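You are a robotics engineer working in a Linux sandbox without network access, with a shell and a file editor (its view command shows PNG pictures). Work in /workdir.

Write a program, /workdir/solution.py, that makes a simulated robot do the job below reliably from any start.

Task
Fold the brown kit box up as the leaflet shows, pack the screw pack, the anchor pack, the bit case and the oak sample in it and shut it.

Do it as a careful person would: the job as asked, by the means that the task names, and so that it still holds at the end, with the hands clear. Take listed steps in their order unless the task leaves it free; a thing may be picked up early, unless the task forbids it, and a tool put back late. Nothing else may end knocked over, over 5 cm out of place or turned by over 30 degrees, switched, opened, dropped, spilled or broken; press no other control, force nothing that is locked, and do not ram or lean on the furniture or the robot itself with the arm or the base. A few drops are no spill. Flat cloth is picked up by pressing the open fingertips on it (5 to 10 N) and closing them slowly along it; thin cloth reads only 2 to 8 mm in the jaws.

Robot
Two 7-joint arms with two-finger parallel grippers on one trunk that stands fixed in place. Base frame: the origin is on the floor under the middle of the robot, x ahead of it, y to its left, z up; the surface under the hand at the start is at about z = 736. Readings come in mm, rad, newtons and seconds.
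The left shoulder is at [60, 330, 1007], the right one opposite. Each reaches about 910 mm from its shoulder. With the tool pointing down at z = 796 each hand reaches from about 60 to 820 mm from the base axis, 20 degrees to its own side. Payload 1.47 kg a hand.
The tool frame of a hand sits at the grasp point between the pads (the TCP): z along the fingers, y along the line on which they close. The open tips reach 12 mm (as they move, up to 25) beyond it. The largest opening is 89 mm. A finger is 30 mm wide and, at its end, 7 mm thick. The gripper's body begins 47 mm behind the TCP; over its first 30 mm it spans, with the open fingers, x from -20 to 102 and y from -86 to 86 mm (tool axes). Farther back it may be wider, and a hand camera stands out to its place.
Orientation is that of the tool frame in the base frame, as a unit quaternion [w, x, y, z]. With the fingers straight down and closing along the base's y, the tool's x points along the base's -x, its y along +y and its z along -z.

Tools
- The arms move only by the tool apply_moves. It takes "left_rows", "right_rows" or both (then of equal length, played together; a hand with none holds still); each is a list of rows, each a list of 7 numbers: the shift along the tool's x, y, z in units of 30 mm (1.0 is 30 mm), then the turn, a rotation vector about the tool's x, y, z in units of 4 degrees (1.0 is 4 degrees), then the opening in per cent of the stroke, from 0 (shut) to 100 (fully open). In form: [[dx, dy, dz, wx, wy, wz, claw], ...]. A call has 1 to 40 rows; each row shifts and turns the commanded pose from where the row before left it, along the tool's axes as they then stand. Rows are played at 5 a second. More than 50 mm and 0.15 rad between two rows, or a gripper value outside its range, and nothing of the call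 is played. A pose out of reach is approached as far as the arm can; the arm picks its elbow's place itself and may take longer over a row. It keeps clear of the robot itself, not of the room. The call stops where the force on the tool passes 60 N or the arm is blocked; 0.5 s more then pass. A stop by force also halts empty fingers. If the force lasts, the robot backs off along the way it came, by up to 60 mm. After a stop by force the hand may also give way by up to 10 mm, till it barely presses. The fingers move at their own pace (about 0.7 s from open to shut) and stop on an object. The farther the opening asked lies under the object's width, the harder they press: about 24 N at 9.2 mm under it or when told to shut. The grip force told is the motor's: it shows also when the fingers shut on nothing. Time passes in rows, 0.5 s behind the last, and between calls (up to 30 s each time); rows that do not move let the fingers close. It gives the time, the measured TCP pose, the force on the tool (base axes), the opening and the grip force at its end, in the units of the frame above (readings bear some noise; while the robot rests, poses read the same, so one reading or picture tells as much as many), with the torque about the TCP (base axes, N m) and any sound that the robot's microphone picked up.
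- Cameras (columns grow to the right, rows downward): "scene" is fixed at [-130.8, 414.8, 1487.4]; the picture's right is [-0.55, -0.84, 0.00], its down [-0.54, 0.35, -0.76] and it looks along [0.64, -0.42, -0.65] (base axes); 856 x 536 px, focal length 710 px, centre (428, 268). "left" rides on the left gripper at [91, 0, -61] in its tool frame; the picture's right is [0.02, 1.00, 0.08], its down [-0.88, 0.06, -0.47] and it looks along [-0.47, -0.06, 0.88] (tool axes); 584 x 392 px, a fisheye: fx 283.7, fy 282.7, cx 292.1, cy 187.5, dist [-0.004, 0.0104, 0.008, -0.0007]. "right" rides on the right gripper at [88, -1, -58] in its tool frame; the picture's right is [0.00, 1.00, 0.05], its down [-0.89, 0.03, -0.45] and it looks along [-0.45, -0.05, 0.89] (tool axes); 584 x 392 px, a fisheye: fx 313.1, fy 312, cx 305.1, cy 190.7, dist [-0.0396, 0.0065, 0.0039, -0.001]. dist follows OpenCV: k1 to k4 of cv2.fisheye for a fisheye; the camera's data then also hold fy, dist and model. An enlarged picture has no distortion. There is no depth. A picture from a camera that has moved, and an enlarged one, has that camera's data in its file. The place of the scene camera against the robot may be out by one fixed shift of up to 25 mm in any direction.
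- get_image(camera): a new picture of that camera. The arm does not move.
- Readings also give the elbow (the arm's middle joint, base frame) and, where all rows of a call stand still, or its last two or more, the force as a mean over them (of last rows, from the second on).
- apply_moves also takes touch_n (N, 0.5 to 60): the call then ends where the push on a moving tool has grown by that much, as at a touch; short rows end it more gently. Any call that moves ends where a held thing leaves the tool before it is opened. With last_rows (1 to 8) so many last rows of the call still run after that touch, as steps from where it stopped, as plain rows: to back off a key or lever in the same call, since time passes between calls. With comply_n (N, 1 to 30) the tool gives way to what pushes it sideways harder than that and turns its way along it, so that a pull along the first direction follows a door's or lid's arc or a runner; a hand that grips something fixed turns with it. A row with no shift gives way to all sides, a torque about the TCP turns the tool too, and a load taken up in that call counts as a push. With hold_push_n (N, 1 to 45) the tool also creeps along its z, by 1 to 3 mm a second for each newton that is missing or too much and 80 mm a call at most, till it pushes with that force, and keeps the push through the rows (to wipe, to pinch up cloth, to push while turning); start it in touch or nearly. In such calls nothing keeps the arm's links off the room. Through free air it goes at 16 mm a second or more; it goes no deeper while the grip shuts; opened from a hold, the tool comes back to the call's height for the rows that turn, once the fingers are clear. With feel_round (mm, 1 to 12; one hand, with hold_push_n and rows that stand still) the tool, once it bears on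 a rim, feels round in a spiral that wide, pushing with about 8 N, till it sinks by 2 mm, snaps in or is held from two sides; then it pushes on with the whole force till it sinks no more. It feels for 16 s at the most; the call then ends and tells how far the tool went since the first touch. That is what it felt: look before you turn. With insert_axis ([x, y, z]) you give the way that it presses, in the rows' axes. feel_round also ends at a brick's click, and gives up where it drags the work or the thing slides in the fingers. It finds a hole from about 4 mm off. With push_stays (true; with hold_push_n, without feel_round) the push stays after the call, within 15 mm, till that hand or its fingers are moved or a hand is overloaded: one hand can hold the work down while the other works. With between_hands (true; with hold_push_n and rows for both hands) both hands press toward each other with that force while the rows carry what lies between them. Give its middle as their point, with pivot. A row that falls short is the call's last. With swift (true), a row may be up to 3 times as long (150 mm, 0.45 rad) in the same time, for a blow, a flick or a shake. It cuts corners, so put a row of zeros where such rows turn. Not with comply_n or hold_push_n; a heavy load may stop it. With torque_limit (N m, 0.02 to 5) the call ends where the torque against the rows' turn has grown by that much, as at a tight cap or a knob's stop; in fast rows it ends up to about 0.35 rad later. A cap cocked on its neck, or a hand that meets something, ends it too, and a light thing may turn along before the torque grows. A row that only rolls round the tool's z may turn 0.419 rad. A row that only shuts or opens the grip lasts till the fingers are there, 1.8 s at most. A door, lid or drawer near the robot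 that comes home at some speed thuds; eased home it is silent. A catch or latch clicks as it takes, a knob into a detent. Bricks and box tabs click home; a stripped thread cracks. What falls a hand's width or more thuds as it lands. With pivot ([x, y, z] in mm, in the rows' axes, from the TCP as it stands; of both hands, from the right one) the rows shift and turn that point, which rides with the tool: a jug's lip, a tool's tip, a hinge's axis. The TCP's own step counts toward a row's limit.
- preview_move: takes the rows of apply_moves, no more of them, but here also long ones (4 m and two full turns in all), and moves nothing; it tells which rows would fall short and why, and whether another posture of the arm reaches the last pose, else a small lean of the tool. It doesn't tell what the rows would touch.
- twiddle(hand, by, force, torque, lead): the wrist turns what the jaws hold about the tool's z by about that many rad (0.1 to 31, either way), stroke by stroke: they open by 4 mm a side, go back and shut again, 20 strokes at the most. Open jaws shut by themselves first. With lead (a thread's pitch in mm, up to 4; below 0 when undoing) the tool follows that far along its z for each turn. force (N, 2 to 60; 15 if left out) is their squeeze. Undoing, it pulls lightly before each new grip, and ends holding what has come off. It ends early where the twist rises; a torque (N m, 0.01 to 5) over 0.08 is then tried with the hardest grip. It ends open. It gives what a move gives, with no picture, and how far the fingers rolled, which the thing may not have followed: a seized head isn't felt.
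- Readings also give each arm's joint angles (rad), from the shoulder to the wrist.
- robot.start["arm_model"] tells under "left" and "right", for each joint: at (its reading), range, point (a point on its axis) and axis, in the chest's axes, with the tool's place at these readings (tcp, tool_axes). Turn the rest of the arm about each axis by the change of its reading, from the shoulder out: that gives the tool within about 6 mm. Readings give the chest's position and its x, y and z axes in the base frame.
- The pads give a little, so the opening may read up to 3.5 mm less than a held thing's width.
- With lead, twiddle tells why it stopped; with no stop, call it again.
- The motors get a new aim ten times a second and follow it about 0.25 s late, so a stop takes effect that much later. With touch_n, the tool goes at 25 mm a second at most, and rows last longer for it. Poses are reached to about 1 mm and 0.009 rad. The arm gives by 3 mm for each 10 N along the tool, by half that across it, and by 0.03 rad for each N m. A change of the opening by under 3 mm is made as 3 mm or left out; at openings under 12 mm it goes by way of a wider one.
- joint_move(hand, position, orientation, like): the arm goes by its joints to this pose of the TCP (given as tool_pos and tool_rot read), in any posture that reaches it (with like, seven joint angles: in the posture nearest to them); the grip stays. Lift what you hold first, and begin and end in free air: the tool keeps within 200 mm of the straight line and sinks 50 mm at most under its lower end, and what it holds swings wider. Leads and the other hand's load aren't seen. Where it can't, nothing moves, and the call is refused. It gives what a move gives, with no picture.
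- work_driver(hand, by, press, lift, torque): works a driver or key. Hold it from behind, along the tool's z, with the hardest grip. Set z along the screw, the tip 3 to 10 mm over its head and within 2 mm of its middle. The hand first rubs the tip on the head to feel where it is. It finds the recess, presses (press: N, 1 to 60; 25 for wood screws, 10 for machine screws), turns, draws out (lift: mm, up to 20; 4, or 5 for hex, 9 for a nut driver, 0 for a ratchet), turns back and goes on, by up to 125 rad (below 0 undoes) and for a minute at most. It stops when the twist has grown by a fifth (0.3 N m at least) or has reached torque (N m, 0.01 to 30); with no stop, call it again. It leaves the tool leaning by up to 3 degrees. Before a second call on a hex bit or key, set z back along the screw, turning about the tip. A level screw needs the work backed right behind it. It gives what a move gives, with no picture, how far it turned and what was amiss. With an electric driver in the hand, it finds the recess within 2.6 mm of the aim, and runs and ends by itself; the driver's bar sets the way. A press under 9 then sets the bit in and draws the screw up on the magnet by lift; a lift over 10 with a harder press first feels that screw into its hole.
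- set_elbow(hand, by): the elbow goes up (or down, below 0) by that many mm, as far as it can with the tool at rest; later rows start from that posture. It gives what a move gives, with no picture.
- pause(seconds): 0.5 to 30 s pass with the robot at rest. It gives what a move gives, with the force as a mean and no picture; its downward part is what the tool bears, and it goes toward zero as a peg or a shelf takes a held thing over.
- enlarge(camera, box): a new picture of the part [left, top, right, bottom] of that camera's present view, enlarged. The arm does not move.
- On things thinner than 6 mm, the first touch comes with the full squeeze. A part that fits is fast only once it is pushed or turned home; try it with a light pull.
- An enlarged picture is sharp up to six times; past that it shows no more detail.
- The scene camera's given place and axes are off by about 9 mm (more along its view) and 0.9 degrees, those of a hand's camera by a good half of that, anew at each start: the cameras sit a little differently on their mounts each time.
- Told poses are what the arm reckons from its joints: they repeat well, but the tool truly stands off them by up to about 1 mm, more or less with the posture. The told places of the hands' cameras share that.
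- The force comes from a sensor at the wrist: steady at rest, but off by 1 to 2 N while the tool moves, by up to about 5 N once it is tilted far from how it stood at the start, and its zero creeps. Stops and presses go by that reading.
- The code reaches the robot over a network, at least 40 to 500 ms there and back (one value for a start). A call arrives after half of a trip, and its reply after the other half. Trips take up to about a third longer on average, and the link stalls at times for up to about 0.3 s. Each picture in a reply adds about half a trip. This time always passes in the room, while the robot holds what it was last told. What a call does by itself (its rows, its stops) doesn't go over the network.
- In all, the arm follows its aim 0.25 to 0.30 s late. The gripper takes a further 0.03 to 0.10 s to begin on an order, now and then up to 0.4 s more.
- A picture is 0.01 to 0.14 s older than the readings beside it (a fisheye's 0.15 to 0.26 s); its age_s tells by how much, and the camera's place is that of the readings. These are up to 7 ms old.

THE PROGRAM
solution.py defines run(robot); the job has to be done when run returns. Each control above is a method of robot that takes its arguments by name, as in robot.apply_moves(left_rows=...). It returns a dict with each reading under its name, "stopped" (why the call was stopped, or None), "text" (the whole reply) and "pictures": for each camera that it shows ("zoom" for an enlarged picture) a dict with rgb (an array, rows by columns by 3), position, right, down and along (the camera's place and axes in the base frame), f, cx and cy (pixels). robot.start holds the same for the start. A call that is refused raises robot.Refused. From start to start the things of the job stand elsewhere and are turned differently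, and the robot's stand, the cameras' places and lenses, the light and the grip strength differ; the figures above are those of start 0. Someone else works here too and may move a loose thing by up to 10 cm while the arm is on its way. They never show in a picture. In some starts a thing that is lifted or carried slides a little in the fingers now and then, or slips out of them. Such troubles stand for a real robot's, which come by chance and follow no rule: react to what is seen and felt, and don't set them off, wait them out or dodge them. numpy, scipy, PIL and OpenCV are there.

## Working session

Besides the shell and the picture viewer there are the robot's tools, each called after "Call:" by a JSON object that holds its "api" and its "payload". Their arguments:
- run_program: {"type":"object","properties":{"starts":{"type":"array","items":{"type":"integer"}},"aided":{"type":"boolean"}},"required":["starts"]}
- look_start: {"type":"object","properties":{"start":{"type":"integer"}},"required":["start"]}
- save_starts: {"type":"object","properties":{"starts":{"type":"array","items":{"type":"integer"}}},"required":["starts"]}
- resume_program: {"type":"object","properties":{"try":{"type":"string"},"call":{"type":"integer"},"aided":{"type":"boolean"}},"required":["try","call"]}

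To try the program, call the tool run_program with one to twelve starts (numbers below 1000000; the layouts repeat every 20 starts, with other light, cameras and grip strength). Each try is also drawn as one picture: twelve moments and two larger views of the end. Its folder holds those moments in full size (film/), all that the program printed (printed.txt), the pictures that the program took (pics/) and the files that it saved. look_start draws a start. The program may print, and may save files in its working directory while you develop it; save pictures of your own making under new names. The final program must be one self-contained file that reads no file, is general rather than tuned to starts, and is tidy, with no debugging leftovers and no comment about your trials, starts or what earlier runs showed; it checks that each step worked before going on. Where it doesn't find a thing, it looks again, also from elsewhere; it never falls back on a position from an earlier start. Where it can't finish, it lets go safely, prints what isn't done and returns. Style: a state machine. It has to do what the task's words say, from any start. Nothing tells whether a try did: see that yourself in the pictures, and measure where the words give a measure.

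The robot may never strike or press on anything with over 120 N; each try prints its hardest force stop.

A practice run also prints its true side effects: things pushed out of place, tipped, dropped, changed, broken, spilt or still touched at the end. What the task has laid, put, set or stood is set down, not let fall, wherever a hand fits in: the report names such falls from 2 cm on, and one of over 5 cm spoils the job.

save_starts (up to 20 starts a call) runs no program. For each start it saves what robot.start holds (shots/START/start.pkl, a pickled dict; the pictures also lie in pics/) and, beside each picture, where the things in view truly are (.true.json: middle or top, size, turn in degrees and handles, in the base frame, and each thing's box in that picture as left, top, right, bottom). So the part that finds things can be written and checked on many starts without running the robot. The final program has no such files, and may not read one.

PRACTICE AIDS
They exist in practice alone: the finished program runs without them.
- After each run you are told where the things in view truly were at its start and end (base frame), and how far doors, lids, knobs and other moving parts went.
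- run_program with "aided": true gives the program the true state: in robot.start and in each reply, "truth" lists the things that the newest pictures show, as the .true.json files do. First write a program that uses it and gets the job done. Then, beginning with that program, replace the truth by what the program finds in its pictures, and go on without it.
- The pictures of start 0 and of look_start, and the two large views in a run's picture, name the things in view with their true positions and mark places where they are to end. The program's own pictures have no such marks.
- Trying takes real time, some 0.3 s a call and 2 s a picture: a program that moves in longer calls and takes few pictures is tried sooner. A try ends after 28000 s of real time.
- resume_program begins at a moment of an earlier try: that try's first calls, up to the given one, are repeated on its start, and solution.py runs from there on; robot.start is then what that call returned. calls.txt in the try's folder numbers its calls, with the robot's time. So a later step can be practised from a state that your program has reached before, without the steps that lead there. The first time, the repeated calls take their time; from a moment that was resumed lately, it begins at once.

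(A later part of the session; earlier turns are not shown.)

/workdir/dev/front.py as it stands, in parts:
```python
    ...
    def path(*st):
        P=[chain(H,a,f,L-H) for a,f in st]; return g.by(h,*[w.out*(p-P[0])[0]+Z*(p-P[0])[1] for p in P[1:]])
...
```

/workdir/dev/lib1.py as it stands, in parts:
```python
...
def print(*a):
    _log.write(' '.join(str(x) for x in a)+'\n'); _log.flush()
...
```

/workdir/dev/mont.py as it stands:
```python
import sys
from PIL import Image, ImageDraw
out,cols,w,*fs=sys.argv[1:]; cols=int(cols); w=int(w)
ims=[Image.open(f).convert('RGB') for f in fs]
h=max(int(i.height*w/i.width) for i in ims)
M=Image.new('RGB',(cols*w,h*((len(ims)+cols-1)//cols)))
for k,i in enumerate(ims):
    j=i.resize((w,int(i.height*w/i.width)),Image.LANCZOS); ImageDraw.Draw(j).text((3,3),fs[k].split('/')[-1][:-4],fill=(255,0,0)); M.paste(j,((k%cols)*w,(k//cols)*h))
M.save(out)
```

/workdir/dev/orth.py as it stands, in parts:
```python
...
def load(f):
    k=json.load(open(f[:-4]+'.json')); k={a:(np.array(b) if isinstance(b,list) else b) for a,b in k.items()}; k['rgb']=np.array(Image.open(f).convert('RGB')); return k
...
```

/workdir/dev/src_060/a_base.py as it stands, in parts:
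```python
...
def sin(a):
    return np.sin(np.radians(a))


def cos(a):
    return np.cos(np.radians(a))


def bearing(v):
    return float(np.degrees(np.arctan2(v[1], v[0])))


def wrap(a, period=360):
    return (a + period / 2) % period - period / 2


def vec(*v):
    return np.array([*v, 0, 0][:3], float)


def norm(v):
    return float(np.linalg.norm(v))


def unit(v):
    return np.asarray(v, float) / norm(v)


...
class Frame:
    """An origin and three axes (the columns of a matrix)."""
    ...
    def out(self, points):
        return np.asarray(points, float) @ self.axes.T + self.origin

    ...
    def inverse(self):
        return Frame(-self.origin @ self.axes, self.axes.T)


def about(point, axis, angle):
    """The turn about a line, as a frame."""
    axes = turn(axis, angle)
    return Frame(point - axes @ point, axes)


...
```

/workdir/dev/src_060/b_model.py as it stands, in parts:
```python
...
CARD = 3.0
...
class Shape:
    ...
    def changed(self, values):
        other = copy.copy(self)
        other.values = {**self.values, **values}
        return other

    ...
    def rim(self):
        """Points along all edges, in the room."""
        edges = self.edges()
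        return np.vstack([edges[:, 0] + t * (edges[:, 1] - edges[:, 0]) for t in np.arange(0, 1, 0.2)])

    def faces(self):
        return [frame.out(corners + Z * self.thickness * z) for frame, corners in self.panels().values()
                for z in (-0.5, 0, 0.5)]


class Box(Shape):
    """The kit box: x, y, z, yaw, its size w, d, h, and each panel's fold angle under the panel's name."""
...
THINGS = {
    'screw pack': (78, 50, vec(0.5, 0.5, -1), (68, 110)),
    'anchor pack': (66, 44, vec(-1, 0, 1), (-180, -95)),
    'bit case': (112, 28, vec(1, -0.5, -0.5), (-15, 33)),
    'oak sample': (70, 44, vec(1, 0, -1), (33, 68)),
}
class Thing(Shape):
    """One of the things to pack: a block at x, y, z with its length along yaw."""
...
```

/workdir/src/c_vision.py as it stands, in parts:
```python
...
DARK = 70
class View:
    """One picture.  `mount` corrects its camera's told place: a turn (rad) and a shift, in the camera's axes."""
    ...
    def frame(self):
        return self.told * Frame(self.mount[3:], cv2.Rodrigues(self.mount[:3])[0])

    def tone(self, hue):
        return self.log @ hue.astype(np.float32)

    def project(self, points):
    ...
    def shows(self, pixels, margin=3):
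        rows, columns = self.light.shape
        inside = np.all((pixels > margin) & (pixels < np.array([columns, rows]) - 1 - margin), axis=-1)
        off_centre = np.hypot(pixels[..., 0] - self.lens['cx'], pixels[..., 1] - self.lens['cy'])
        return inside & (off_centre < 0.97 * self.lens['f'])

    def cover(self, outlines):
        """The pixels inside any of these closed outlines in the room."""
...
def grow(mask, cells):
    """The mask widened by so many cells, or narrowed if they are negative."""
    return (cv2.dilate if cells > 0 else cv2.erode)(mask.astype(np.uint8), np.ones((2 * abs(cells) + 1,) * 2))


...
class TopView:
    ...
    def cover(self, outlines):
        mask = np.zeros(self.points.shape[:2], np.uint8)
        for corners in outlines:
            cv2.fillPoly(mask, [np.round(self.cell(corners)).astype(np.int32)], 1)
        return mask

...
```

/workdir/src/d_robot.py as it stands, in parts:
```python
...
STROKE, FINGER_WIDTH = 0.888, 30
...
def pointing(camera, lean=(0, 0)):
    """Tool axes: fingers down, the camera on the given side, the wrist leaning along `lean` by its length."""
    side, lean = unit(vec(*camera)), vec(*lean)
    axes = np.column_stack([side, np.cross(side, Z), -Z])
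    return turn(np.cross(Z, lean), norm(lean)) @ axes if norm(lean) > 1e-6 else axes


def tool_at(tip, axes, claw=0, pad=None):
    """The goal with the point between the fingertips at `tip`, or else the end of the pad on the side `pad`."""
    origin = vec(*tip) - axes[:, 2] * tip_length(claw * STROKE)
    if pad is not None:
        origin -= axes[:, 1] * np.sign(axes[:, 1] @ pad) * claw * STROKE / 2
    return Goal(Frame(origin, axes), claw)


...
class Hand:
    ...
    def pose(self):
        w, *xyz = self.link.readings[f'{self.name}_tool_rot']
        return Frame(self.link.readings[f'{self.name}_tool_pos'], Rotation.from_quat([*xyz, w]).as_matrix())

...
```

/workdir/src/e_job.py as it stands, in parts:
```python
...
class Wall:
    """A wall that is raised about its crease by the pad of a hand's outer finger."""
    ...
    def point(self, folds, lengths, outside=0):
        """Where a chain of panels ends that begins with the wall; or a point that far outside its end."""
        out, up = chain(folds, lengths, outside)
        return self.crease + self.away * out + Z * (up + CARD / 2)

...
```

```bash
cd /workdir; rm -rf dev/src_062; cp -r src dev/src_062; dev/s 062 '^!!' 110 | uniq; for s in 212 213; do sed -n '/== pack_screw/,/== END/p' runs/062_start$s/log.txt | head -34 | grep -v "cruise\|elbow" | sed 's/ E\[.*\]-\?[0-9]* //; s/bw=.*//' | cut -c1-140; done
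```

```text
# runs/062_start201
!! TROUBLE roll_front_wall the left hand fell 58 mm short
!! TROUBLE pack_screw the screw pack slipped from the fingers
# runs/062_start202
!! TROUBLE pack_anchor the anchor pack could not be reached
# runs/062_start205
# runs/062_start206
# runs/062_start207
# runs/062_start208
!! TROUBLE pack_oak the oak sample slipped from the fingers
# runs/062_start210
!! TROUBLE roll_front_wall the inner wall jammed
!! TROUBLE pack_screw the screw pack was not gripped
# runs/062_start211
!! TROUBLE pack_anchor the anchor pack could not be reached
# runs/062_start212
!! TROUBLE pack_screw the screw pack could not be reached
# runs/062_start213
!! TROUBLE pack_screw the screw pack could not be reached
# runs/062_start214
!! TROUBLE pack_screw the screw pack was not found
# runs/062_start217
!! TROUBLE crease_inner_wall a move was stopped (stopped in row 4 (right hand): the force on the tool passed i
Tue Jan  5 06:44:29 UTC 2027
== pack_screw call 238 t 504
241 pick:14 get_image
 fit oak share 0.26 size 70x44 true [70.0, 44.0] err [607.6 328.3] 31
 fit oak share 0.26 size 70x44 true [70.0, 44.0] err [606.9 359.8] 31
243 look_with_both:4 F [-60.6 -273. 241.7] f[1 0 -1] w0 B [-43.8 316.5 241.5] f[0 0 0] w0
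244 look_with_both:4 F [-70.4 -274.7 240.2] f[1 0 -2] w0 B [-51.3 325.4 240.8] f[0 0 0] w0
245 look_with_both:5 get_image
246 look_with_both:5 get_image
 fit oak share 0.64 size 70x43 true [70.0, 44.0] err [0.7 -11.6] -86
 fit bit share 1.00 size 119x27 true [120.0, 30.0] err [-0.2 0.9] 0
 fit oak share 0.67 size 70x47 true [70.0, 44.0] err [348.9 -607. ] -58
 fit anc share 0.47 size 65x43 true [66.0, 44.0] err [0.6 -15.1] -29
251 look_with_both:4 F [29.4 -387.2 240.8] f[1 0 -1] w0 el-47 B [55.1 424.9 240.8] f[0 0 0] w0
252 look_with_both:4 F [34.5 -407.3 239.2] f[1 0 -2] w0 el-80 B [63.8 451.6 239.7] f[0 0 0] w0 el-79
255 look_with_both:5 get_image
256 look_with_both:5 get_image
 fit oak share 1.00 size 65x43 true [70.0, 44.0] err [1.8 -1. ] 0
 fit bit share 0.64 size 112x28 true [120.0, 30.0] err [-23.1 -0.8] 1
 fit scr share 0.79 size 78x49 true [76.0, 49.0] err [-1.6 0.4] 0
260 pick:14 get_image
 fit bit share 0.08 size 112x28 true [120.0, 30.0] err [-12.1 -43.9] 72
 fit oak share 1.00 size 75x48 true [70.0, 44.0] err [341.7 -608.9] -59
== pack_screw call 255 t 538
257 pick:14 get_image
 fit oak share 1.00 size 69x43 true [70.0, 44.0] err [-0.2 -0.6] 0
 fit oak share 0.78 size 74x48 true [70.0, 44.0] err [63.7 -87.5] 33
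259 look_with_both:4 F [-55.8 -270.7 241.3] f[0 0 0] w0 el-66 B [-51.4 319. 241.8] f[1 1 1] w0
261 look_with_both:4 F [-64.3 -272.7 239.5] f[0 0 0] w0 el-49 B [-59.8 328. 240.4] f[1 1 0] w0
262 look_with_both:5 get_image
263 look_with_both:5 get_image
 fit oak share 1.00 size 65x43 true [70.0, 44.0] err [-1.2 -1.1] 0
 fit scr share 0.97 size 74x45 true [75.0, 48.0] err [0.7 -2.2] 0
 fit oak share 0.00 size 70x44 true [70.0, 44.0] err [-189. -129.] -86
 fit bit share 0.86 size 111x28 true [115.0, 29.0] err [-0.4 0.8] -0
268 pick:14 get_image
 fit oak share 1.00 size 69x43 true [70.0, 44.0] err [-0.2 -0.6] 0
 fit oak share 0.74 size 74x48 true [70.0, 44.0] err [64. -87.3] 33
270 look_with_both:4 F [-55.8 -270.8 241.6] f[0 -1 0] w0 B [-51.1 318.5 241.8] f[1 1 0] w0
271 look_with_both:4 F [-64.1 -272.1 240.2] f[0 -1 0] w0 el-50 B [-59.4 328.3 240.7] f[1 1 0] w0
272 look_with_both:5 get_image
273 look_with_both:5 get_image
 fit oak share 1.00 size 65x43 true [70.0, 44.0] err [-1.3 -1.1] -0
 fit scr share 1.00 size 74x45 true [75.0, 48.0] err [0.7 -2.1] 1
 fit oak share 0.00 size 70x44 true [70.0, 44.0] err [-187. -131.] -86
 fit bit share 0.86 size 112x28 true [115.0, 29.0] err [-0.5 1. ] -1
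```

```bash
cd /workdir && ls runs/062_start213/pics | head -50 | tr '\n' ' '; for s in 202 211 210 214; do echo "# $s"; grep -E "pick:14|pick:20|look_with_both:5" runs/062_start$s/log.txt | awk '{printf "%s:%s ", $1, $2}' | cut -c1-400; echo; done; cat dev/ov.py | head -30
```

```text
000_left.json 000_left.png 000_right.json 000_right.png 000_scene.json 000_scene.png 006_left.json 006_left.png 007_right.json 007_right.png 011_left.json 011_left.png 012_right.json 012_right.png 016_left.json 016_left.png 017_right.json 017_right.png 029_left.json 029_left.png 052_left.json 052_left.png 069_left.json 069_left.png 077_left.json 077_left.png 098_left.json 098_left.png 114_left.json 114_left.png 121_right.json 121_right.png 131_right.json 131_right.png 140_left.json 140_left.png 149_left.json 149_left.png 189_left.json 189_left.png 198_left.json 198_left.png 240_right.json 240_right.png 243_left.json 243_left.png 295_right.json 295_right.png 298_left.json 298_left.png # 202
5:look_with_both:5 6:look_with_both:5 9:look_with_both:5 10:look_with_both:5 13:look_with_both:5 14:look_with_both:5 253:pick:14 255:pick:20 271:pick:14 273:pick:14 278:look_with_both:5 279:look_with_both:5 283:pick:14 287:look_with_both:5 288:look_with_both:5 292:pick:14 296:look_with_both:5 297:look_with_both:5 301:pick:14 305:pick:14 310:look_with_both:5 311:look_with_both:5 315:pick:14 319:loo

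# 211
5:look_with_both:5 6:look_with_both:5 9:look_with_both:5 10:look_with_both:5 13:look_with_both:5 14:look_with_both:5 229:pick:14 231:pick:20 249:pick:14 253:look_with_both:5 254:look_with_both:5 259:pick:14 263:look_with_both:5 264:look_with_both:5 269:pick:14 273:look_with_both:5 274:look_with_both:5 279:pick:14 284:look_with_both:5 285:look_with_both:5 290:pick:14 296:look_with_both:5 297:look_w

# 210
5:look_with_both:5 6:look_with_both:5 9:look_with_both:5 10:look_with_both:5 13:look_with_both:5 14:look_with_both:5 264:pick:14 266:pick:20 274:pick:14 276:pick:20 284:pick:14 286:pick:20 

# 214
5:look_with_both:5 6:look_with_both:5 9:look_with_both:5 10:look_with_both:5 13:look_with_both:5 14:look_with_both:5 231:look_with_both:5 232:look_with_both:5 240:look_with_both:5 241:look_with_both:5 253:look_with_both:5 254:look_with_both:5 261:look_with_both:5 262:look_with_both:5 271:look_with_both:5 272:look_with_both:5 283:look_with_both:5 284:look_with_both:5 294:look_with_both:5 295:look_w

exec(open('/workdir/dev/t1.py').read().split("if __name__")[0])
f=glob.glob(f'/workdir/runs/{sys.argv[1]}*/fit{sys.argv[2]}.pkl')[0]
g,o,doubts,V,T=pickle.load(open(f,'rb')); V=[View(*v) for v in V]
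ims=[cv2.resize(draw(v,Box(o)),None,fx=.6,fy=.6,interpolation=cv2.INTER_AREA) for v in V][:4]
if len(ims)%2 and len(ims)>1: ims+=[0*ims[0]]
im=np.vstack([np.hstack(ims[i:i+2]) for i in range(0,len(ims),2)])
cv2.imwrite('/workdir/dev/v.png',im[...,::-1])
```

```bash
cd /workdir && for s in 213 212 202 211 210 214; do ls runs/062_start$s/pics/*.png | tail -3 | tr '\n' ' '; echo; done; python3 dev/mont.py dev/v.png 3 1500 $(for s in 213 212 202 211 210 214; do ls runs/062_start$s/pics/*.png | tail -1; done); ls shots | tr '\n' ' '; cat dev/t5.py
```

```text
runs/062_start213/pics/450_left.png runs/062_start213/pics/451_right.png runs/062_start213/pics/456_left.png 
runs/062_start212/pics/567_left.png runs/062_start212/pics/568_right.png runs/062_start212/pics/573_right.png 
runs/062_start202/pics/424_right.png runs/062_start202/pics/428_left.png runs/062_start202/pics/430_left.png 
runs/062_start211/pics/453_left.png runs/062_start211/pics/454_right.png runs/062_start211/pics/459_left.png 
runs/062_start210/pics/318_right.png runs/062_start210/pics/327_right.png runs/062_start210/pics/329_right.png 
runs/062_start214/pics/387_right.png runs/062_start214/pics/394_left.png runs/062_start214/pics/395_right.png 
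0 1 10 108 11 12 128 13 14 148 15 16 168 17 18 19 2 20 24 25 28 3 37 4 40 44 48 5 57 6 68 7 8 88 9 exec(open('/workdir/dev/t1.py').read().split("if __name__")[0])
F=pickle.load(open('/tmp/fits.pkl','rb')); ims=[]
for s in F:
    V,T,M=loadv(s); box=Box(F[s][0]); t=time.time()
    for h in M: M[h][:]=F[s][1][h]
    st=pickle.load(open(f'/workdir/shots/{s}/start.pkl','rb')); V+=[View(c,st['pictures'][c],M[c]) for c in('left','right')]
    A=[x for v in V for x in spot_things(v,box)]; line=f'{s} '
    for n in THINGS:
        c=sorted([x for x in A if x[1].name==n],key=lambda x:-x[0]); b=T[n]
        er=lambda f:np.array([f['x']-b['centre'][0],f['y']-b['centre'][1],wrap(f['yaw']-b['yaw'],180),f['length']-b['size'][0],f['width']-b['size'][1]])
        line+=f"| {n[:3]} {len(c)} bad{sum(norm(er(x[1])[:2])>15 for x in c)} {er(c[0][1]).round().astype(int) if c else ''}"
    m=TableMap(V,box); print(line,f'{time.time()-t:.1f}')
    im=np.dstack([m.grid.cover(box.faces())*255,m.free*150,m.top*200]).astype(np.uint8); ims.append(im.transpose(1,0,2)[::-1,::-1])
ims+=[0*ims[0]]*2
cv2.imwrite('/workdir/dev/v.png',np.vstack([np.hstack(ims[i:i+4]) for i in range(0,12,4)])[...,::-1])
```

View /workdir/dev/v.png

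```text
read_image /workdir/dev/v.png failed: ret.returncode=1, ret.stderr=b'convert: the picture is 4500x2012 pixels; each side may be at most 4096\n'
```

```bash
cd /workdir && python3 dev/mont.py dev/v.png 3 480 $(for s in 213 212 202 211 210 214; do ls runs/062_start$s/pics/*.png | tail -1; done); cat runs/062_start213/pics/456_left.json | head -c 600; ls runs/062_start213/pics/*.png | wc -l
```

```text
{"position": [524.1, 540.0, 956.1], "right": [0.8909, -0.4533, 0.0266], "down": [-0.3795, -0.7112, 0.5918], "along": [-0.2494, -0.5374, -0.8057], "f": 325.9, "cx": 286.1, "cy": 188.6, "fy": 324.7, "dist": [-0.0549, 0.0037, 0.0059, -0.0009], "model": "fisheye", "age_s": 0.2}68
```

View /workdir/dev/v.png

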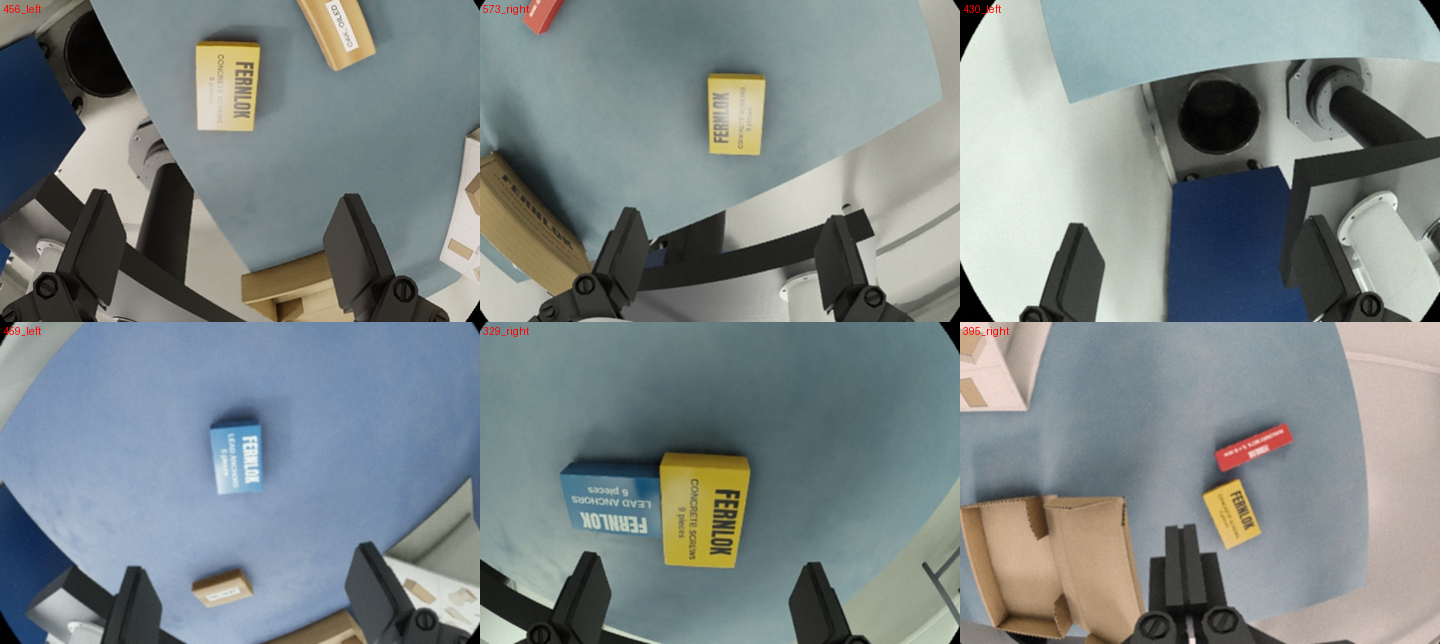

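```bash
cd /workdir; cat > dev/ds.py <<'E'
"""data set of hand pictures with item truth: for rec in records(): rec.view, rec.box, rec.truth, rec.tag, rec.start, rec.kind"""
import sys,glob,pickle,json,time,os
from types import SimpleNamespace as NS
from PIL import Image
for f in sorted(glob.glob('/workdir/src/[abcd]_*.py')): exec(open(f).read())
np.set_printoptions(precision=2,suppress=True,linewidth=200)
def true_thing(n,t,z): return Thing(n,dict(x=t['centre'][0],y=t['centre'][1],z=z,yaw=t['yaw'],length=t['size'][0],width=t['size'][1]))
def run_records(d):
    s=d.split('start')[1]; fits=sorted(glob.glob(d+'/fit*.pkl'))
    g,o,_,V,T=pickle.load(open(fits[2],'rb')); box=Box(o); z=box['z']; M={v[0]:v[2] for v in V}
    for f in fits[3:8]:
        for k,v in pickle.load(open(f,'rb'))[4].items(): T.setdefault(k,v)
    truth={n:true_thing(n,T[n],z) for n in THINGS if n in T}
    R=[NS(view=View(*v),box=box,truth=truth,tag=f'{s}s{i}',start=s,kind='survey') for i,v in enumerate(V)]
    if not os.path.exists(d+'/state_pack_screw.pkl'): return R
    box=Box(pickle.load(open(d+'/state_pack_screw.pkl','rb'))[1]); L=[]; st=None; now=dict(truth)
    for l in open(d+'/log.txt'):
        if l.startswith('=='): st=l.split()[1]
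        elif 'get_image' in l: L.append((st,l.split()[1],l.split()[0],now))
        if st.startswith('pack') and l[0].isdigit() and l.split()[1] in('pick:35','pick:34','pick:36'): now={k:v for k,v in now.items() if k[:3]!=st[5:8]}
        for m in re.finditer(r' (scr|anc|bit|oak)\[(-?\d+) (-?\d+) (-?\d+)\](-?\d+)',l):
            n=[k for k in THINGS if k[:3]==m[1]][0]; p=np.array([int(m[i]) for i in(2,3,4)])
            if n in truth and p[2]<12 and (abs(p[0])>115 or abs(p[1])>90):
                q=box.frame.out(p); now={**now,n:truth[n].changed(dict(x=q[0],y=q[1],yaw=int(m[5])+box['yaw']))}
                if 'get_image' in l: L[-1]=(*L[-1][:3],now)
    P=sorted(glob.glob(d+'/pics/*.png'))[-44:]
    for p,(st,who,n,now) in zip(P[::-1],L[::-1]):
        if st.startswith('pack') and who.split(':')[0] in('pick','look_with_both'):
            c=p[:-4].split('_')[-1]; lens=json.load(open(p[:-3]+'json')); lens['rgb']=np.array(Image.open(p).convert('RGB'))
            v=View(c,lens,M[c])
            if all(norm(v.told.origin-r.view.told.origin)>15 or r.kind=='survey' for r in R):
                R.append(NS(view=v,box=box,truth=now,tag=f'{s}c{n}',start=s,kind={'pick:14':'near','pick:20':'close'}.get(who,'search'),want=st[5:8]))
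    return R
DIRS=sorted(glob.glob('/workdir/runs/062_*'))+[f'/workdir/runs/060_start{s}' for s in(203,204,209,215)]
E
cat > dev/t6.py <<'E'
exec(open('/workdir/dev/ds.py').read())
for d in DIRS:
    R=run_records(d); out={}
    for r in R:
        v=r.view; low=v.rgb[-50:,150:-150].reshape(-1,3); lo=low[(low.max(1)<75)&(low.max(1)>20)]
        wb=np.median(lo/lo.mean(1,keepdims=True),axis=0); out.setdefault('wb'+v.camera[0],[]).append(wb[[0,2]]/wb[1])
        hsv=cv2.cvtColor((cv2.GaussianBlur(v.rgb,(0,0),1)/wb/255).astype(np.float32),cv2.COLOR_RGB2HSV)
        for n,t in r.truth.items():
            if not v.shows(v.project(t.rim()),8).all() or norm((t.frame.origin-v.frame.origin)[:2])>300: continue
            m=v.cover(t.faces()); k=(grow(m,-2)>0)&(v.light>DARK)
            if k.sum()<.7*grow(m,-2).sum() or k.sum()<100: continue
            out.setdefault(n[:3],[]).append([np.median(wrap(hsv[...,0][k]-90)+90),100*np.median(hsv[...,1][k])])
            k=(grow(m,15)>grow(m,6))&(v.light>DARK); out.setdefault('tab',[]).append([np.median(hsv[...,0][k]),100*np.median(hsv[...,1][k])])
    print(d[-3:],len(R),' '.join(f"{k}{np.ptp(a,axis=0).max():.2f}" if k[:2]=='wb' else f"{k} {np.min(a,0)[0]:.0f}..{np.max(a,0)[0]:.0f}/{np.min(a,0)[1]:.0f}..{np.max(a,0)[1]:.0f}" for k,a in sorted(out.items())))
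E
python3 dev/t6.py; grep -m2 "pick:3" runs/062_start208/log.txt | cut -c1-60
```

```text
201 20 anc 209..216/41..55 bit -1..2/51..58 oak 30..32/35..47 scr 49..56/45..72 tab 219..229/23..36 wbl0.05 wbr0.11
202 12 anc 219..223/22..43 bit -17..-2/11..46 oak 29..36/17..38 scr 52..53/35..66 tab 205..219/13..25 wbl0.07 wbr0.06
205 14 anc 209..216/45..48 bit 3..6/52..67 oak 27..34/30..45 scr 52..57/67..79 tab 199..218/14..36 wbl0.12 wbr0.06
206 14 anc 47..217/23..56 bit -3..5/38..63 oak 32..34/25..40 scr 47..51/42..66 tab 31..220/20..48 wbl0.68 wbr0.06
207 16 anc 210..213/37..47 bit -2..3/36..65 oak 35..39/22..26 scr 45..52/27..53 tab 210..218/16..31 wbl0.07 wbr0.08
208 20 anc 207..214/27..61 bit 6..10/52..70 oak 39..42/26..37 scr 52..59/26..46 tab 198..216/9..28 wbl0.07 wbr0.16
210 8 anc 209..219/12..54 bit 6..7/60..68 oak 38..38/45..45 scr 43..47/42..68 tab 210..217/19..32 wbl0.05 wbr0.06
211 11 anc 209..214/19..40 bit -2..0/49..59 oak 25..30/30..36 scr 48..48/53..53 tab 223..236/12..33 wbl0.07 wbr0.06
212 11 anc 212..226/16..44 bit 2..3/45..49 oak 26..31/3..30 scr 40..48/22..49 tab 198..214/16..26 wbl0.05 wbr0.05
213 9 anc 218..218/49..49 bit 9..9/62..63 oak 39..40/27..28 scr 50..54/12..43 tab 210..217/26..34 wbl0.03 wbr0.05
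214 14 anc 208..211/30..36 bit -0..1/48..58 oak 32..33/32..36 scr 42..46/46..56 tab 204..217/12..20 wbl0.05 wbr0.04
217 19 anc 36..204/29..34 bit 2..211/15..50 oak 36..38/36..43 scr 47..51/41..62 tab 26..310/3..52 wbl0.72 wbr0.07
203 17 anc 204..210/39..44 bit 3..7/38..63 oak 34..37/35..47 scr 43..51/53..64 tab 183..210/6..27 wbl0.08 wbr0.10
204 18 anc 212..222/26..52 bit 2..7/25..66 oak 33..35/33..36 scr 45..52/21..53 tab 205..221/12..28 wbl0.10 wbr0.07
209 16 anc 211..212/44..50 bit -8..4/16..50 oak 31..39/26..35 scr 51..55/55..78 tab 195..210/15..25 wbl0.07 wbr0.08
215 14 anc 208..210/47..51 bit -8..7/19..65 oak 33..35/27..35 scr 45..52/49..56 tab 211..223/17..32 wbl0.14 wbr0.07
236 pick:34 F [5.3 -229.3 56.3] f[0 0 0] w48 E[0 0 0]0 scr[5
261 pick:34 B [-61.1 357.5 56.7] f[0 0 -1] w41 E[0 0 0]0 anc
```

```bash
cd /workdir && cat > dev/t6.py <<'E'
exec(open('/workdir/dev/ds.py').read())
for d in DIRS:
    R=run_records(d); out={}
    for r in R:
        v=r.view
        for n,t in r.truth.items():
            if n[0] not in 'so' or not v.shows(v.project(t.rim()),8).all() or norm((t.frame.origin-v.frame.origin)[:2])>400: continue
            m=v.cover(t.faces()); k=(grow(m,-1)>0)&(v.light>DARK)
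            if k.sum()<.7*grow(m,-1).sum() or k.sum()<100: continue
            w=v.tone(Box.hue)[k]; c=v.rgb[k][w>np.percentile(w,75)].mean(0)
            out.setdefault(n[:3],[]).append((c[1]-c[2])/(c[0]-c[2]))
    print(d[-3:],' '.join(f"{k} {min(a):.2f}..{max(a):.2f}" for k,a in sorted(out.items())),end=' | ')
E
python3 dev/t6.py; echo; grep -E " (anc|scr)\[" runs/062_start210/log.txt | cut -c1-150; grep -B5 -A3 -m1 "slipped" runs/062_start201/log.txt | cut -c1-170;  grep -B6 -A3 -m1 "slipped" runs/062_start208/log.txt | cut -c1-170
```

```text
201 oak 0.50..0.52 scr 0.84..0.95 | 202 oak 0.68..0.72 scr 0.90..0.91 | 205 oak 0.51..0.54 scr 0.99..1.01 | 206 oak 0.67..0.72 scr 0.87..0.92 | 207 oak 0.61..0.70 scr 0.88..0.93 | 208 oak 0.57..0.60 scr 0.76..0.81 | 210 oak 0.52..0.52 scr 0.82..0.85 | 211 oak 0.55..0.63 scr 0.82..0.82 | 212 oak 0.45..0.47 scr 0.80..0.86 | 213 oak 0.61..0.62 scr 0.76..0.78 | 214 oak 0.53..0.54 scr 0.70..0.73 | 217 oak 0.54..0.56 scr 0.88..0.92 | 203 oak 0.59..0.61 scr 0.75..0.79 | 204 oak 0.51..0.53 scr 0.77..0.79 | 209 oak 0.73..0.83 scr 0.83..0.85 | 215 oak 0.62..0.63 scr 0.85..0.89 | 
269 pick:26 B [-55.2 493. 18.3] f[0 0 20] w0 E[-2 -2 1]-0 scr[-54 500 10]19/0 anc[-33 436 9]-77/0 
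271 withdraw:10 B [-48.5 492.2 61.4] f[0 -1 0] w0 E[-2 -2 1]-0 scr[-47 498 10]19/0 
279 pick:26 B [-54.7 503.9 20.2] f[0 4 26] w25 E[-2 -2 1]-0 scr[-46 497 13]20/7 anc[-35 442 9]-70/0 
281 release:2 B [-55.2 504.3 21.5] f[0 0 0] w48 E[-2 -2 1]-0 scr[-44 489 10]19/0 anc[-33 435 9]-71/0 
289 pick:26 B [-48.9 490.8 18. ] f[3 -2 23] w0 E[-2 -2 1]-0 scr[-48 486 9]19/0 anc[-37 431 9]-71/0 
276 pack:10 get_image E[0 1 -1]-0 
277 pack:10 get_image E[0 1 -1]-0 
 fit share 0.58 sp 0.20 at [467.7 144.8 180.4] back=34 lid=4 flap=43 w+=95 w-=93
278 pack:15 F [57. -14.6 80.3] f[0 0 0] w0 E[-1 0 -1]-0 
279 lower:5 F [57.6 -15.5 33.7] f[0 1 0] w0 E[-1 0 -1]-0 
!! TROUBLE pack_screw the screw pack slipped from the fingers
280 withdraw:10 F [57.1 -16.2 130.3] f[0 0 0] w0 E[-1 0 -1]-0 
281 withdraw:10 B [-1.8 260.5 249.4] f[0 1 1] w0 E[-1 0 -1]-0 
== pack_screw call 281 t 529 E[-1 0 -1]-0 bw=37 fw=90 iw=90 lbe=89 lf=45 lfe=89 lid=0 llw=93 ls=92 rbe=89 rfe=91 rlw=93 rs=89 wt=91
303 cruise:11 F [0.2 0.5 146.5] f[0 0 0] w0 E[0 1 0]0 
304 pack:10 get_image E[0 1 0]0 
305 pack:10 get_image E[0 1 0]0 
 fit share 0.60 sp 0.25 at [445.2 77. 180.8] back=38 lid=1 flap=43 w+=96 w-=97
306 pack:15 F [-3.8 -16.6 77.6] f[0 0 0] w0 E[0 0 0]0 
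307 lower:5 F [-2.8 -16.7 35.9] f[0 0 0] w0 E[0 0 0]0 
!! TROUBLE pack_oak the oak sample slipped from the fingers
308 withdraw:10 F [-2.4 -17. 129.5] f[0 0 0] w0 E[0 0 0]0 
309 withdraw:10 B [-0.1 258.8 250.9] f[0 0 0] w0 E[0 0 0]0 
== pack_oak call 309 t 554 E[0 0 0]0 bw=39 fw=90 iw=92 lbe=90 lf=44 lfe=89 lid=0 llw=94 ls=90 rbe=89 rfe=90 rlw=94 rs=89 wt=89
```

```bash
cd /workdir && sed -n '/^26[5-9] /p;/^27[0-5] /p' runs/062_start201/log.txt | cut -c1-130;  sed -n '/^29[7-9] /p;/^30[0-2] /p' runs/062_start208/log.txt | cut -c1-130; grep -E " oak\[" runs/062_start208/log.txt | tail -5| cut -c1-130; grep -E " scr\[" runs/062_start201/log.txt | tail -5| cut -c1-130; grep -B4 -m1 "^!!" runs/062_start201/log.txt | cut -c1-290; grep -B3 -m1 "^!!" runs/062_start217/log.txt | cut -c1-250; grep -B6 -m1 "^!!" runs/062_start210/log.txt | cut -c1-130
```

```text
265 cruise:11 F [-239.8 -226.5 145.7] f[0 0 0] w89 E[0 1 -1]-0 
266 pick:14 get_image E[0 1 -1]-0 
267 pick:19 F [-240.8 -226.8 60.9] f[0 0 0] w89 E[0 1 -1]-0 
268 pick:20 get_image E[0 1 -1]-0 
269 pick:23 F [-239.1 -227.9 38. ] f[0 0 0] w89 E[0 1 -1]-0 
270 pick:24 F [-239.4 -227.7 16. ] f[0 0 0] w89 E[0 1 -1]-0 
271 pick:26 F [-239.4 -227.5 6. ] f[0 0 0] w51 E[0 1 -1]-0 
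272 pick:34 F [-240.1 -228.2 56.3] f[0 0 -1] w51 E[0 1 -1]-0 scr[-242 -227 59]-28/0 
273 cruise:11 F [-118.4 -141.5 220.6] f[-1 0 0] w0 E[0 1 -1]-0 scr[-134 -156 9]8/0 REM heard: thud
274 cruise:11 F [-47.7 -56.9 220.3] f[0 0 0] w0 E[0 1 -1]-0 
275 cruise:11 F [-0. -0.3 143.6] f[0 0 0] w0 E[0 1 -1]-0 
297 pick:20 get_image E[0 1 0]0 
298 pick:23 F [-221.9 -259.2 39.2] f[0 0 0] w89 E[0 1 0]0 
299 pick:24 F [-221.5 -259.5 18. ] f[0 0 0] w89 E[0 1 0]0 
300 pick:26 F [-221.4 -259.7 6.7] f[0 0 0] w44 E[0 1 0]0 
301 pick:34 F [-221. -259.4 55.8] f[0 0 0] w44 E[0 1 0]0 oak[-221 -258 58]82/0 
302 cruise:11 F [-75.8 -91. 221.8] f[0 -1 0] w0 E[0 1 0]0 oak[-106 -127 9]89/0 REM heard: thud
330 cruise:11 F [-0.1 0.9 145.9] f[0 0 0] w44 E[0 0 0]0 oak[0 1 149]-90/0 
333 pack:15 F [-3.7 -17.2 78.4] f[0 0 0] w44 E[0 0 0]0 oak[-3 -17 82]-90/0 
334 lower:5 F [-3.3 -17.1 35.5] f[0 0 0] w44 E[0 0 0]0 oak[-3 -17 39]-90/0 
335 lower:8 F [-3.4 -17.3 8.7] f[0 -1 1] w44 E[0 0 0]0 oak[-3 -17 12]-90/0 
362 shut_lid:33 B [0.3 43.2 49.4] f[0 0 2] w68 lf=88 lid=91 E[1 -3 0]0 anc[-62 -20 13]-90/0 bit[-3 43 12]0/0 oak[-2 -20 12]-90/0 
303 pack:15 F [57. -14.7 81.8] f[0 0 -1] w51 E[-1 0 -1]-0 scr[58 -16 86]-89/0 
304 lower:5 F [57.6 -14.8 35.4] f[0 0 -1] w51 E[-1 0 -1]-0 scr[58 -16 40]-89/0 
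305 lower:8 F [56.4 -14.8 8.3] f[0 0 1] w51 E[-1 0 -1]-0 scr[58 -16 12]90/0 
364 release:2 B [-4.7 -15.2 9.8] f[0 1 1] w52 E[0 2 -1]0 scr[63 -14 12]-90/0 anc[-66 -14 11]89/0 
390 shut_lid:33 B [-0.2 46.6 54.1] f[0 1 0] w68 bw=87 E[1 -2 -1]1 scr[64 -19 12]-89/0 bit[-1 46 11]1/0 oak[-3 -22 11]-89/0 
141 locate:5 get_image E[-1 -2 -1]0 
 fit share 0.53 sp 0.82 at [540.2 36. 179.4] e++=88 e-+=88 e+-=82 e--=82 s+=76 s-=92 front=43 top=47
142 roll_front_wall:25 F [94. -145.8 60.7] f[0 -1 0] w86 E[0 -2 -1]1 
143 roll_front_wall:26 F [94.1 -145.7 60.9] f[0 -1 0] w86 E[0 -2 -1]1 REM left hand out of reach, approached as far as the arm can: row 1 (row 1: joint 7 at its end (1 is at the shoulder); short by 8.0 mm and 0.0 rad)
!! TROUBLE roll_front_wall the left hand fell 58 mm short
133 pry:15 F [0.9 -128. 8.1] f[0 0 1] w88 fw=9 iw=0 wt=-1 E[0 0 0]-0 
134 crease_inner_wall:6 F [-1. -122.3 21.4] f[0 -13 2] w89 E[0 0 0]-0 
135 seize:3 F [-1.5 -119. 37.2] f[-2 -3 1] w88 fw=14 iw=2 wt=2 E[0 0 0]-0 REM stops so far: 1, the hardest at 60 N stopped in row 4 (right hand): the force on the tool passed its limit at 60 N (the readings are from after the st
!! TROUBLE crease_inner_wall a move was stopped (stopped in row 4 (right hand): the force on the tool passed its limit at 60 N (the readings are from after the stop); the commanded pose is now the measured one)
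146 roll_front_wall:34 F [40.3 -50.4 34.9] f[1 0 7] w48 el59 wt=87 E[-5 5 1]0 
147 roll_front_wall:34 F [40.3 -51.8 30.2] f[1 2 11] w47 el61 fw=89 iw=11 rfe=93 rs=91 wt=98 E[-5 5 1]0 
148 roll_front_wall:34 F [40.1 -52.6 26. ] f[0 6 13] w41 el67 iw=35 rfe=91 E[-5 5 1]0 
149 roll_front_wall:34 F [39.7 -57.4 23.4] f[-1 9 14] w34 el74 iw=60 E[-4 3 1]-1 
150 roll_front_wall:34 F [40. -58.6 24.7] f[-2 12 19] w32 el73 E[-4 3 1]-1 
151 roll_front_wall:34 F [39.9 -59.3 25.9] f[0 16 29] w30 el73 E[-4 3 1]-1 
!! TROUBLE roll_front_wall the inner wall jammed
```

```bash
cd /workdir && sed -n '/== roll_front/,/== lock/p' runs/062_start210/log.txt | grep -v "locate:\|elbow" | cut -c1-125 | sed 's/roll_front_wall/r/' | sed -n '4,20p;30,52p'; grep -B14 -m1 "^!!" runs/062_start217/log.txt | grep -E "hold|el-?[0-9]" | cut -c1-120; grep "hold:1[24]" runs/062_start217/log.txt | cut -c1-120
```

```text
127 grip_wall:3 B [-110.8 9.7 113.1] f[-1 -1 1] w58 E[0 1 1]-0 
128 grip_wall:4 B [-111.9 9.4 16.4] f[-1 -1 1] w18 E[3 1 1]-0 
129 grip_wall:5 B [-111.9 9.7 17.4] f[-1 -1 2] w3 lfe=87 ls=90 E[-1 2 1]-0 
130 r:7 B [-113.5 8.2 17.6] f[2 1 11] w3 E[-3 1 1]-0 
 fit share 0.52 sp 0.49 at [542.3 41.3 180.9] e++=87 e-+=88 e+-=82 e--=82 s+=80 s-=89 front=57 top=32
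133 r:25 F [98.4 -124.6 53.1] f[1 0 0] w87 el99 E[-4 5 1]0 
135 r:26 F [98. -81.7 53. ] f[-1 -1 2] w88 el57 fw=59 iw=2 wt=54 E[-4 5 1]0 
136 r:34 F [89.4 -84.7 50.7] f[1 -1 0] w68 el95 fw=61 rfe=82 rs=79 E[-4 4 1]-1 
137 r:34 F [87. -60.5 50.4] f[-1 -1 2] w62 el84 fw=79 lfe=89 rfe=88 rs=86 wt=62 E[-5 5 1]0 
138 r:34 F [88.2 -47. 43.8] f[0 -1 4] w60 el58 fw=88 iw=6 rfe=99 wt=77 E[-5 5 1]0 
139 r:34 F [88. -46.7 42.7] f[1 0 5] w60 el56 rs=88 wt=82 E[-5 5 1]0 
140 r:34 F [89.2 -55. 42. ] f[1 -1 5] w68 wt=84 E[-5 5 1]0 
141 r:34 F [84.1 -69.7 42.5] f[0 0 5] w78 E[-5 5 1]0 
142 r:34 F [73.1 -77.7 41.8] f[0 0 6] w78 E[-5 5 1]0 
143 r:34 F [51.5 -67.7 41.3] f[2 -1 5] w51 E[-5 5 1]0 
144 r:34 F [42. -59.8 40.9] f[3 -1 5] w42 el50 rfe=97 E[-5 5 1]0 
145 r:34 F [40.2 -53.7 40.4] f[1 -1 4] w47 el58 fw=91 wt=76 E[-5 5 1]0 
154 release:2 B [-114.2 14.9 9.1] f[-1 0 5] w27 lfe=78 ls=78 E[-1 0 1]-1 
155 release:3 B [-112.5 43.4 71. ] f[-1 0 1] w27 E[-1 0 1]-1 
156 withdraw:10 B [-112.3 43.7 129.4] f[-1 -1 1] w27 E[-1 0 1]-1 
== r call 156 t 317 E[-1 0 1]-1 fw=51 iw=32 lbe=88 lfe=78 ls=78 rbe=89 rfe=78 rs=76 wt=57
157 grip_wall:3 B [-111.1 9.6 115.2] f[0 -1 1] w58 E[-1 0 1]-1 
158 grip_wall:4 B [-111. 8.4 16.5] f[-1 -1 1] w18 E[1 0 1]-1 
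159 grip_wall:5 B [-111. 8.5 17.3] f[-1 -1 2] w3 lfe=87 ls=90 E[0 2 1]0 
160 r:7 B [-112.1 7.8 17.3] f[3 2 11] w3 E[-1 1 1]0 
 fit share 0.70 sp 0.45 at [542.9 43.6 181.3] e++=87 e-+=88 e+-=82 e--=82 s+=80 s-=92 front=56 top=85
165 r:25 F [97.9 -100.7 47.5] f[0 0 0] w83 E[-1 4 1]-0 
166 r:26 F [98.8 -80.8 52.4] f[0 0 0] w86 E[-1 4 1]-0 
167 r:34 F [88.4 -85. 51.3] f[1 0 0] w68 el79 rfe=83 rs=85 E[-2 3 1]-0 
168 r:34 F [88. -61. 50.] f[1 -1 1] w65 el71 fw=60 rfe=86 rs=87 wt=62 E[-2 4 1]-0 
169 r:34 F [88.1 -47.9 43.5] f[1 -1 1] w59 el51 fw=67 iw=36 rfe=88 wt=72 E[-2 4 1]-0 
170 r:34 F [88. -46.9 41.9] f[2 -2 3] w59 el49 iw=38 lfe=89 wt=75 E[-2 4 1]-0 
171 r:34 F [88.7 -54.6 41.8] f[-1 0 2] w68 E[-2 4 1]-0 
172 r:34 F [84.6 -69.5 42.4] f[-2 -1 2] w78 E[-2 4 1]-0 
173 r:34 F [74.1 -78.6 41.4] f[1 -1 1] w78 E[-2 4 1]-0 
174 r:34 F [49.6 -67.8 41.8] f[1 -1 2] w50 wt=73 E[-2 4 1]-0 
175 r:34 F [40.9 -59.4 42.6] f[1 0 3] w43 el52 fw=74 wt=69 E[-2 4 1]-0 
176 r:34 F [40.9 -54.2 41. ] f[0 -3 3] w48 el56 fw=77 iw=36 rs=85 wt=66 E[-2 4 1]-0 
177 r:34 F [40.9 -50.9 32.1] f[-1 -1 2] w47 el60 fw=81 iw=38 rfe=91 rs=87 wt=71 E[-2 5 1]-0 
178 r:34 F [41.2 -52.4 27.1] f[-2 2 2] w44 el61 iw=44 rfe=89 rs=89 wt=75 E[-2 4 1]-0 
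20 hold:12 B [-0.4 42.7 11.7] f[0 0 1] w63 el-49 E[0 -1 0]1 
21 hold:14 B [-2.8 41.3 10.6] f[9 11 37] w68 el-50 E[0 -2 0]1 
52 hold:12 B [-0.4 42.1 11.8] f[0 0 0] w62 el-63 E[1 0 0]-0 
53 hold:14 B [-2.1 41.2 10.5] f[9 11 38] w68 el-65 E[0 -1 0]-0 
99 hold:12 F [-0.5 -39.9 9.5] f[-1 -1 2] w71 E[0 0 0]-0 
100 hold:14 F [-0.7 -38.9 7.8] f[6 -4 38] w79 E[0 0 0]-0 
115 hold:12 B [-0.9 42.9 11.6] f[0 1 1] w56 el-57 E[1 0 0]0 
116 hold:14 B [-1.9 42.3 10.4] f[6 4 37] w61 el-59 E[0 -1 0]0 
140 hold:12 B [-1.5 42.3 11.3] f[0 1 1] w56 el-58 E[0 0 0]-0 REM stops so far: 1, the hardest at 60 N
141 hold:14 B [-2.5 42. 10.4] f[6 5 37] w60 el-58 E[-1 0 0]-0 REM stops so far: 1, the hardest at 60 N
```

```bash
cd /workdir && cat > dev/ik.py <<'E'
import pickle,glob
for f in sorted(glob.glob('/workdir/src/[abcde]_*.py')): exec(open(f).read())
from scipy.optimize import least_squares
np.set_printoptions(precision=0,suppress=True,linewidth=200)
ST=pickle.load(open('/workdir/shots/0/start.pkl','rb')); AM=ST['arm_model']['left']
J=AM['joints'] if 'joints' in AM else None
def fk(q):
    F=Frame((0,0,1007.1)); P=[]
    for j,a in zip(J,q):
        P.append(F.out(j['point'])); F=F*about(np.array(j['point'],float),j['axis'],np.degrees(a-j['at']))
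    return F*Frame(AM['tcp'],np.array(AM['tool_axes'],float).T),P
def ik(pose,el=0):
    sh=vec(60,330,1007); wr=pose.out(-Z*247); hd=bearing(wr-sh)
    q0=np.array([np.radians(hd),0.2,0,1.5,0,1.2,np.radians(wrap(hd-bearing(pose.axes[:,0])))])
    def r(q):
        F,P=fk(q); c=pose.inverse()*F
        return [*c.origin,*Rotation.from_matrix(c.axes).as_rotvec()*200,(P[3]-sh)@unit(np.cross(Z,wr-sh))+el]
    s=least_squares(r,q0); return np.degrees(s.x),s.cost
E
cat > dev/t7.py <<'E'
exec(open('/workdir/dev/ik.py').read())
print([np.degrees(j['range']).round().tolist() for j in J])
for bx,by in ((540,36),(520,150),(520,220),(480,60),(460,100),(440,0),(414,30)):
    box=Box(dict(x=bx,y=by,z=738,yaw=180,w=214,d=159,h=50)); far=-X; w,d,h=box.size
    wall=Wall(None,-Y*d/2-far*(w/2-70),-Y,far)
    def corner(a, fold, span, swing=-15):
        way, camera = -far * cos(swing) - Y * sin(swing), far * sin(swing) - Y * cos(swing)
        tip = wall.point((a, fold), (h, h - 14), CARD / 2) + FINGER_WIDTH / 2 * (camera - far)
        jaws = span, tip[2] - (h - 10)
        return tool_at(tip, pointing(camera, way * bearing(jaws)), min(100, norm(jaws) / STROKE), -way).frame
    print(bx,by,[ [int(ik(box.frame*p,el)[0][6]) for el in(0,40)] for p in (Frame((0,-22,0))*corner(44,47,79),corner(62,62,79),corner(62,62,58.5),corner(91,89,58.5))], ik(box.frame*corner(62,62,58.5))[0])
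E
python3 dev/t7.py 2>&1 | tail -12
```

```text
Traceback (most recent call last):
  File "/workdir/dev/t7.py", line 2, in <module>
    print([np.degrees(j['range']).round().tolist() for j in J])
                                                            ^
TypeError: 'NoneType' object is not iterable
```

```bash
cd /workdir
python3 -c "
import pickle;a=pickle.load(open('shots/0/start.pkl','rb'))['arm_model']['left'];print({k:str(v)[:150] for k,v in a.items()})"
```

```text
{'at': '[1.5989, -0.72449, -1.09275, 2.08043, -0.63251, 1.46835, -2.43578]', 'range': '[[-3.05433, 3.05433], [-2.02458, 2.05949], [-3.05433, 3.05433], [-0.05236, 3.15905], [-3.05433, 3.05433], [-1.65806, 3.10669], [-3.05433, 3.05433]]', 'point': '[[60.0, 330.0, 0.0], [60.0, 330.0, 0.0], [65.5, 524.1, 219.4], [111.5, 504.7, 235.4], [405.3, 314.4, 263.6], [405.3, 314.4, 263.6], [463.4, 264.9, 166', 'axis': '[[0.0, 0.0, -1.0], [0.9996, -0.0281, 0.0], [-0.0186, -0.6625, -0.7489], [0.4785, 0.6517, -0.5884], [-0.7572, 0.6456, 0.0993], [0.6488, 0.761, -0.0003]', 'slides': '[False, False, False, False, False, False, False]', 'tcp': '[463.7, 264.6, 17.0]', 'tool_axes': '[[-1.0, 0.0001, -0.0021], [0.0002, 1.0, -0.0022], [0.0021, -0.0022, -1.0]]'}
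```

```bash
cd /workdir && sed -i "s/^J=AM.*/J=[{k:AM[k][i] for k in ('at','range','point','axis')} for i in range(7)]/" dev/ik.py && python3 - <<'E'
exec(open('/workdir/dev/ik.py').read())
for q in ([0,0.2,0,1.5,0,1.2,0],[0.5,0.2,0,1.5,0,1.2,0],[0,0.2,0,1.5,0,1.2,1.0]):
    F,P=fk(q); print(q,F.origin,bearing(F.axes[:,0]),F.axes[:,2]*100,P[3])
E
python3 dev/t7.py 2>&1 | tail -12
```

```text
[0, 0.2, 0, 1.5, 0, 1.2, 0] [ 652.  330. 1095.] 0.006754333881168542 [ 24.  -0. -97.] [ 170.  330. 1284.]
[0.5, 0.2, 0, 1.5, 0, 1.2, 0] [ 580.   46. 1095.] -28.641135422660003 [ 21. -11. -97.] [ 156.  277. 1284.]
[0, 0.2, 0, 1.5, 0, 1.2, 1.0] [ 652.  330. 1095.] 58.064016664774684 [ 24.  -0. -97.] [ 170.  330. 1284.]
[[-175.0, 175.0], [-116.0, 118.0], [-175.0, 175.0], [-3.0, 181.0], [-175.0, 175.0], [-95.0, 178.0], [-175.0, 175.0]]
540 36 [[-186, -200], [-175, -186], [-157, -163], [-203, -215]] [-115.   -5.  147.  146.  -71.   21. -158.]
520 150 [[-199, -225], [-179, -193], [-153, -153], [-215, -230]] [  -2.   -6.   14.  157.  -92.   12. -154.]
520 220 [[-221, -276], [-187, -211], [-147, -127], [-229, -246]] [ -16.   -6.   13.  156. -112.    5. -148.]
480 60 [[-180, -194], [-168, -178], [-152, -157], [-198, -211]] [  23.   -6.   11.  157.  -75.   23. -152.]
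460 100 [[-185, -199], [-169, -179], [-152, -156], [-201, -214]] [  32.  -13.   -3.  164.  -80.   22. -152.]
440 0 [[-170, -181], [-161, -170], [-148, -154], [-187, -199]] [  30.   -4.   19.  154.  -64.   30. -149.]
414 30 [[-325, -181], [-160, -168], [-147, -152], [-186, -198]] [  50.  -11.   -1.  162.  -66.   31. -147.]
```

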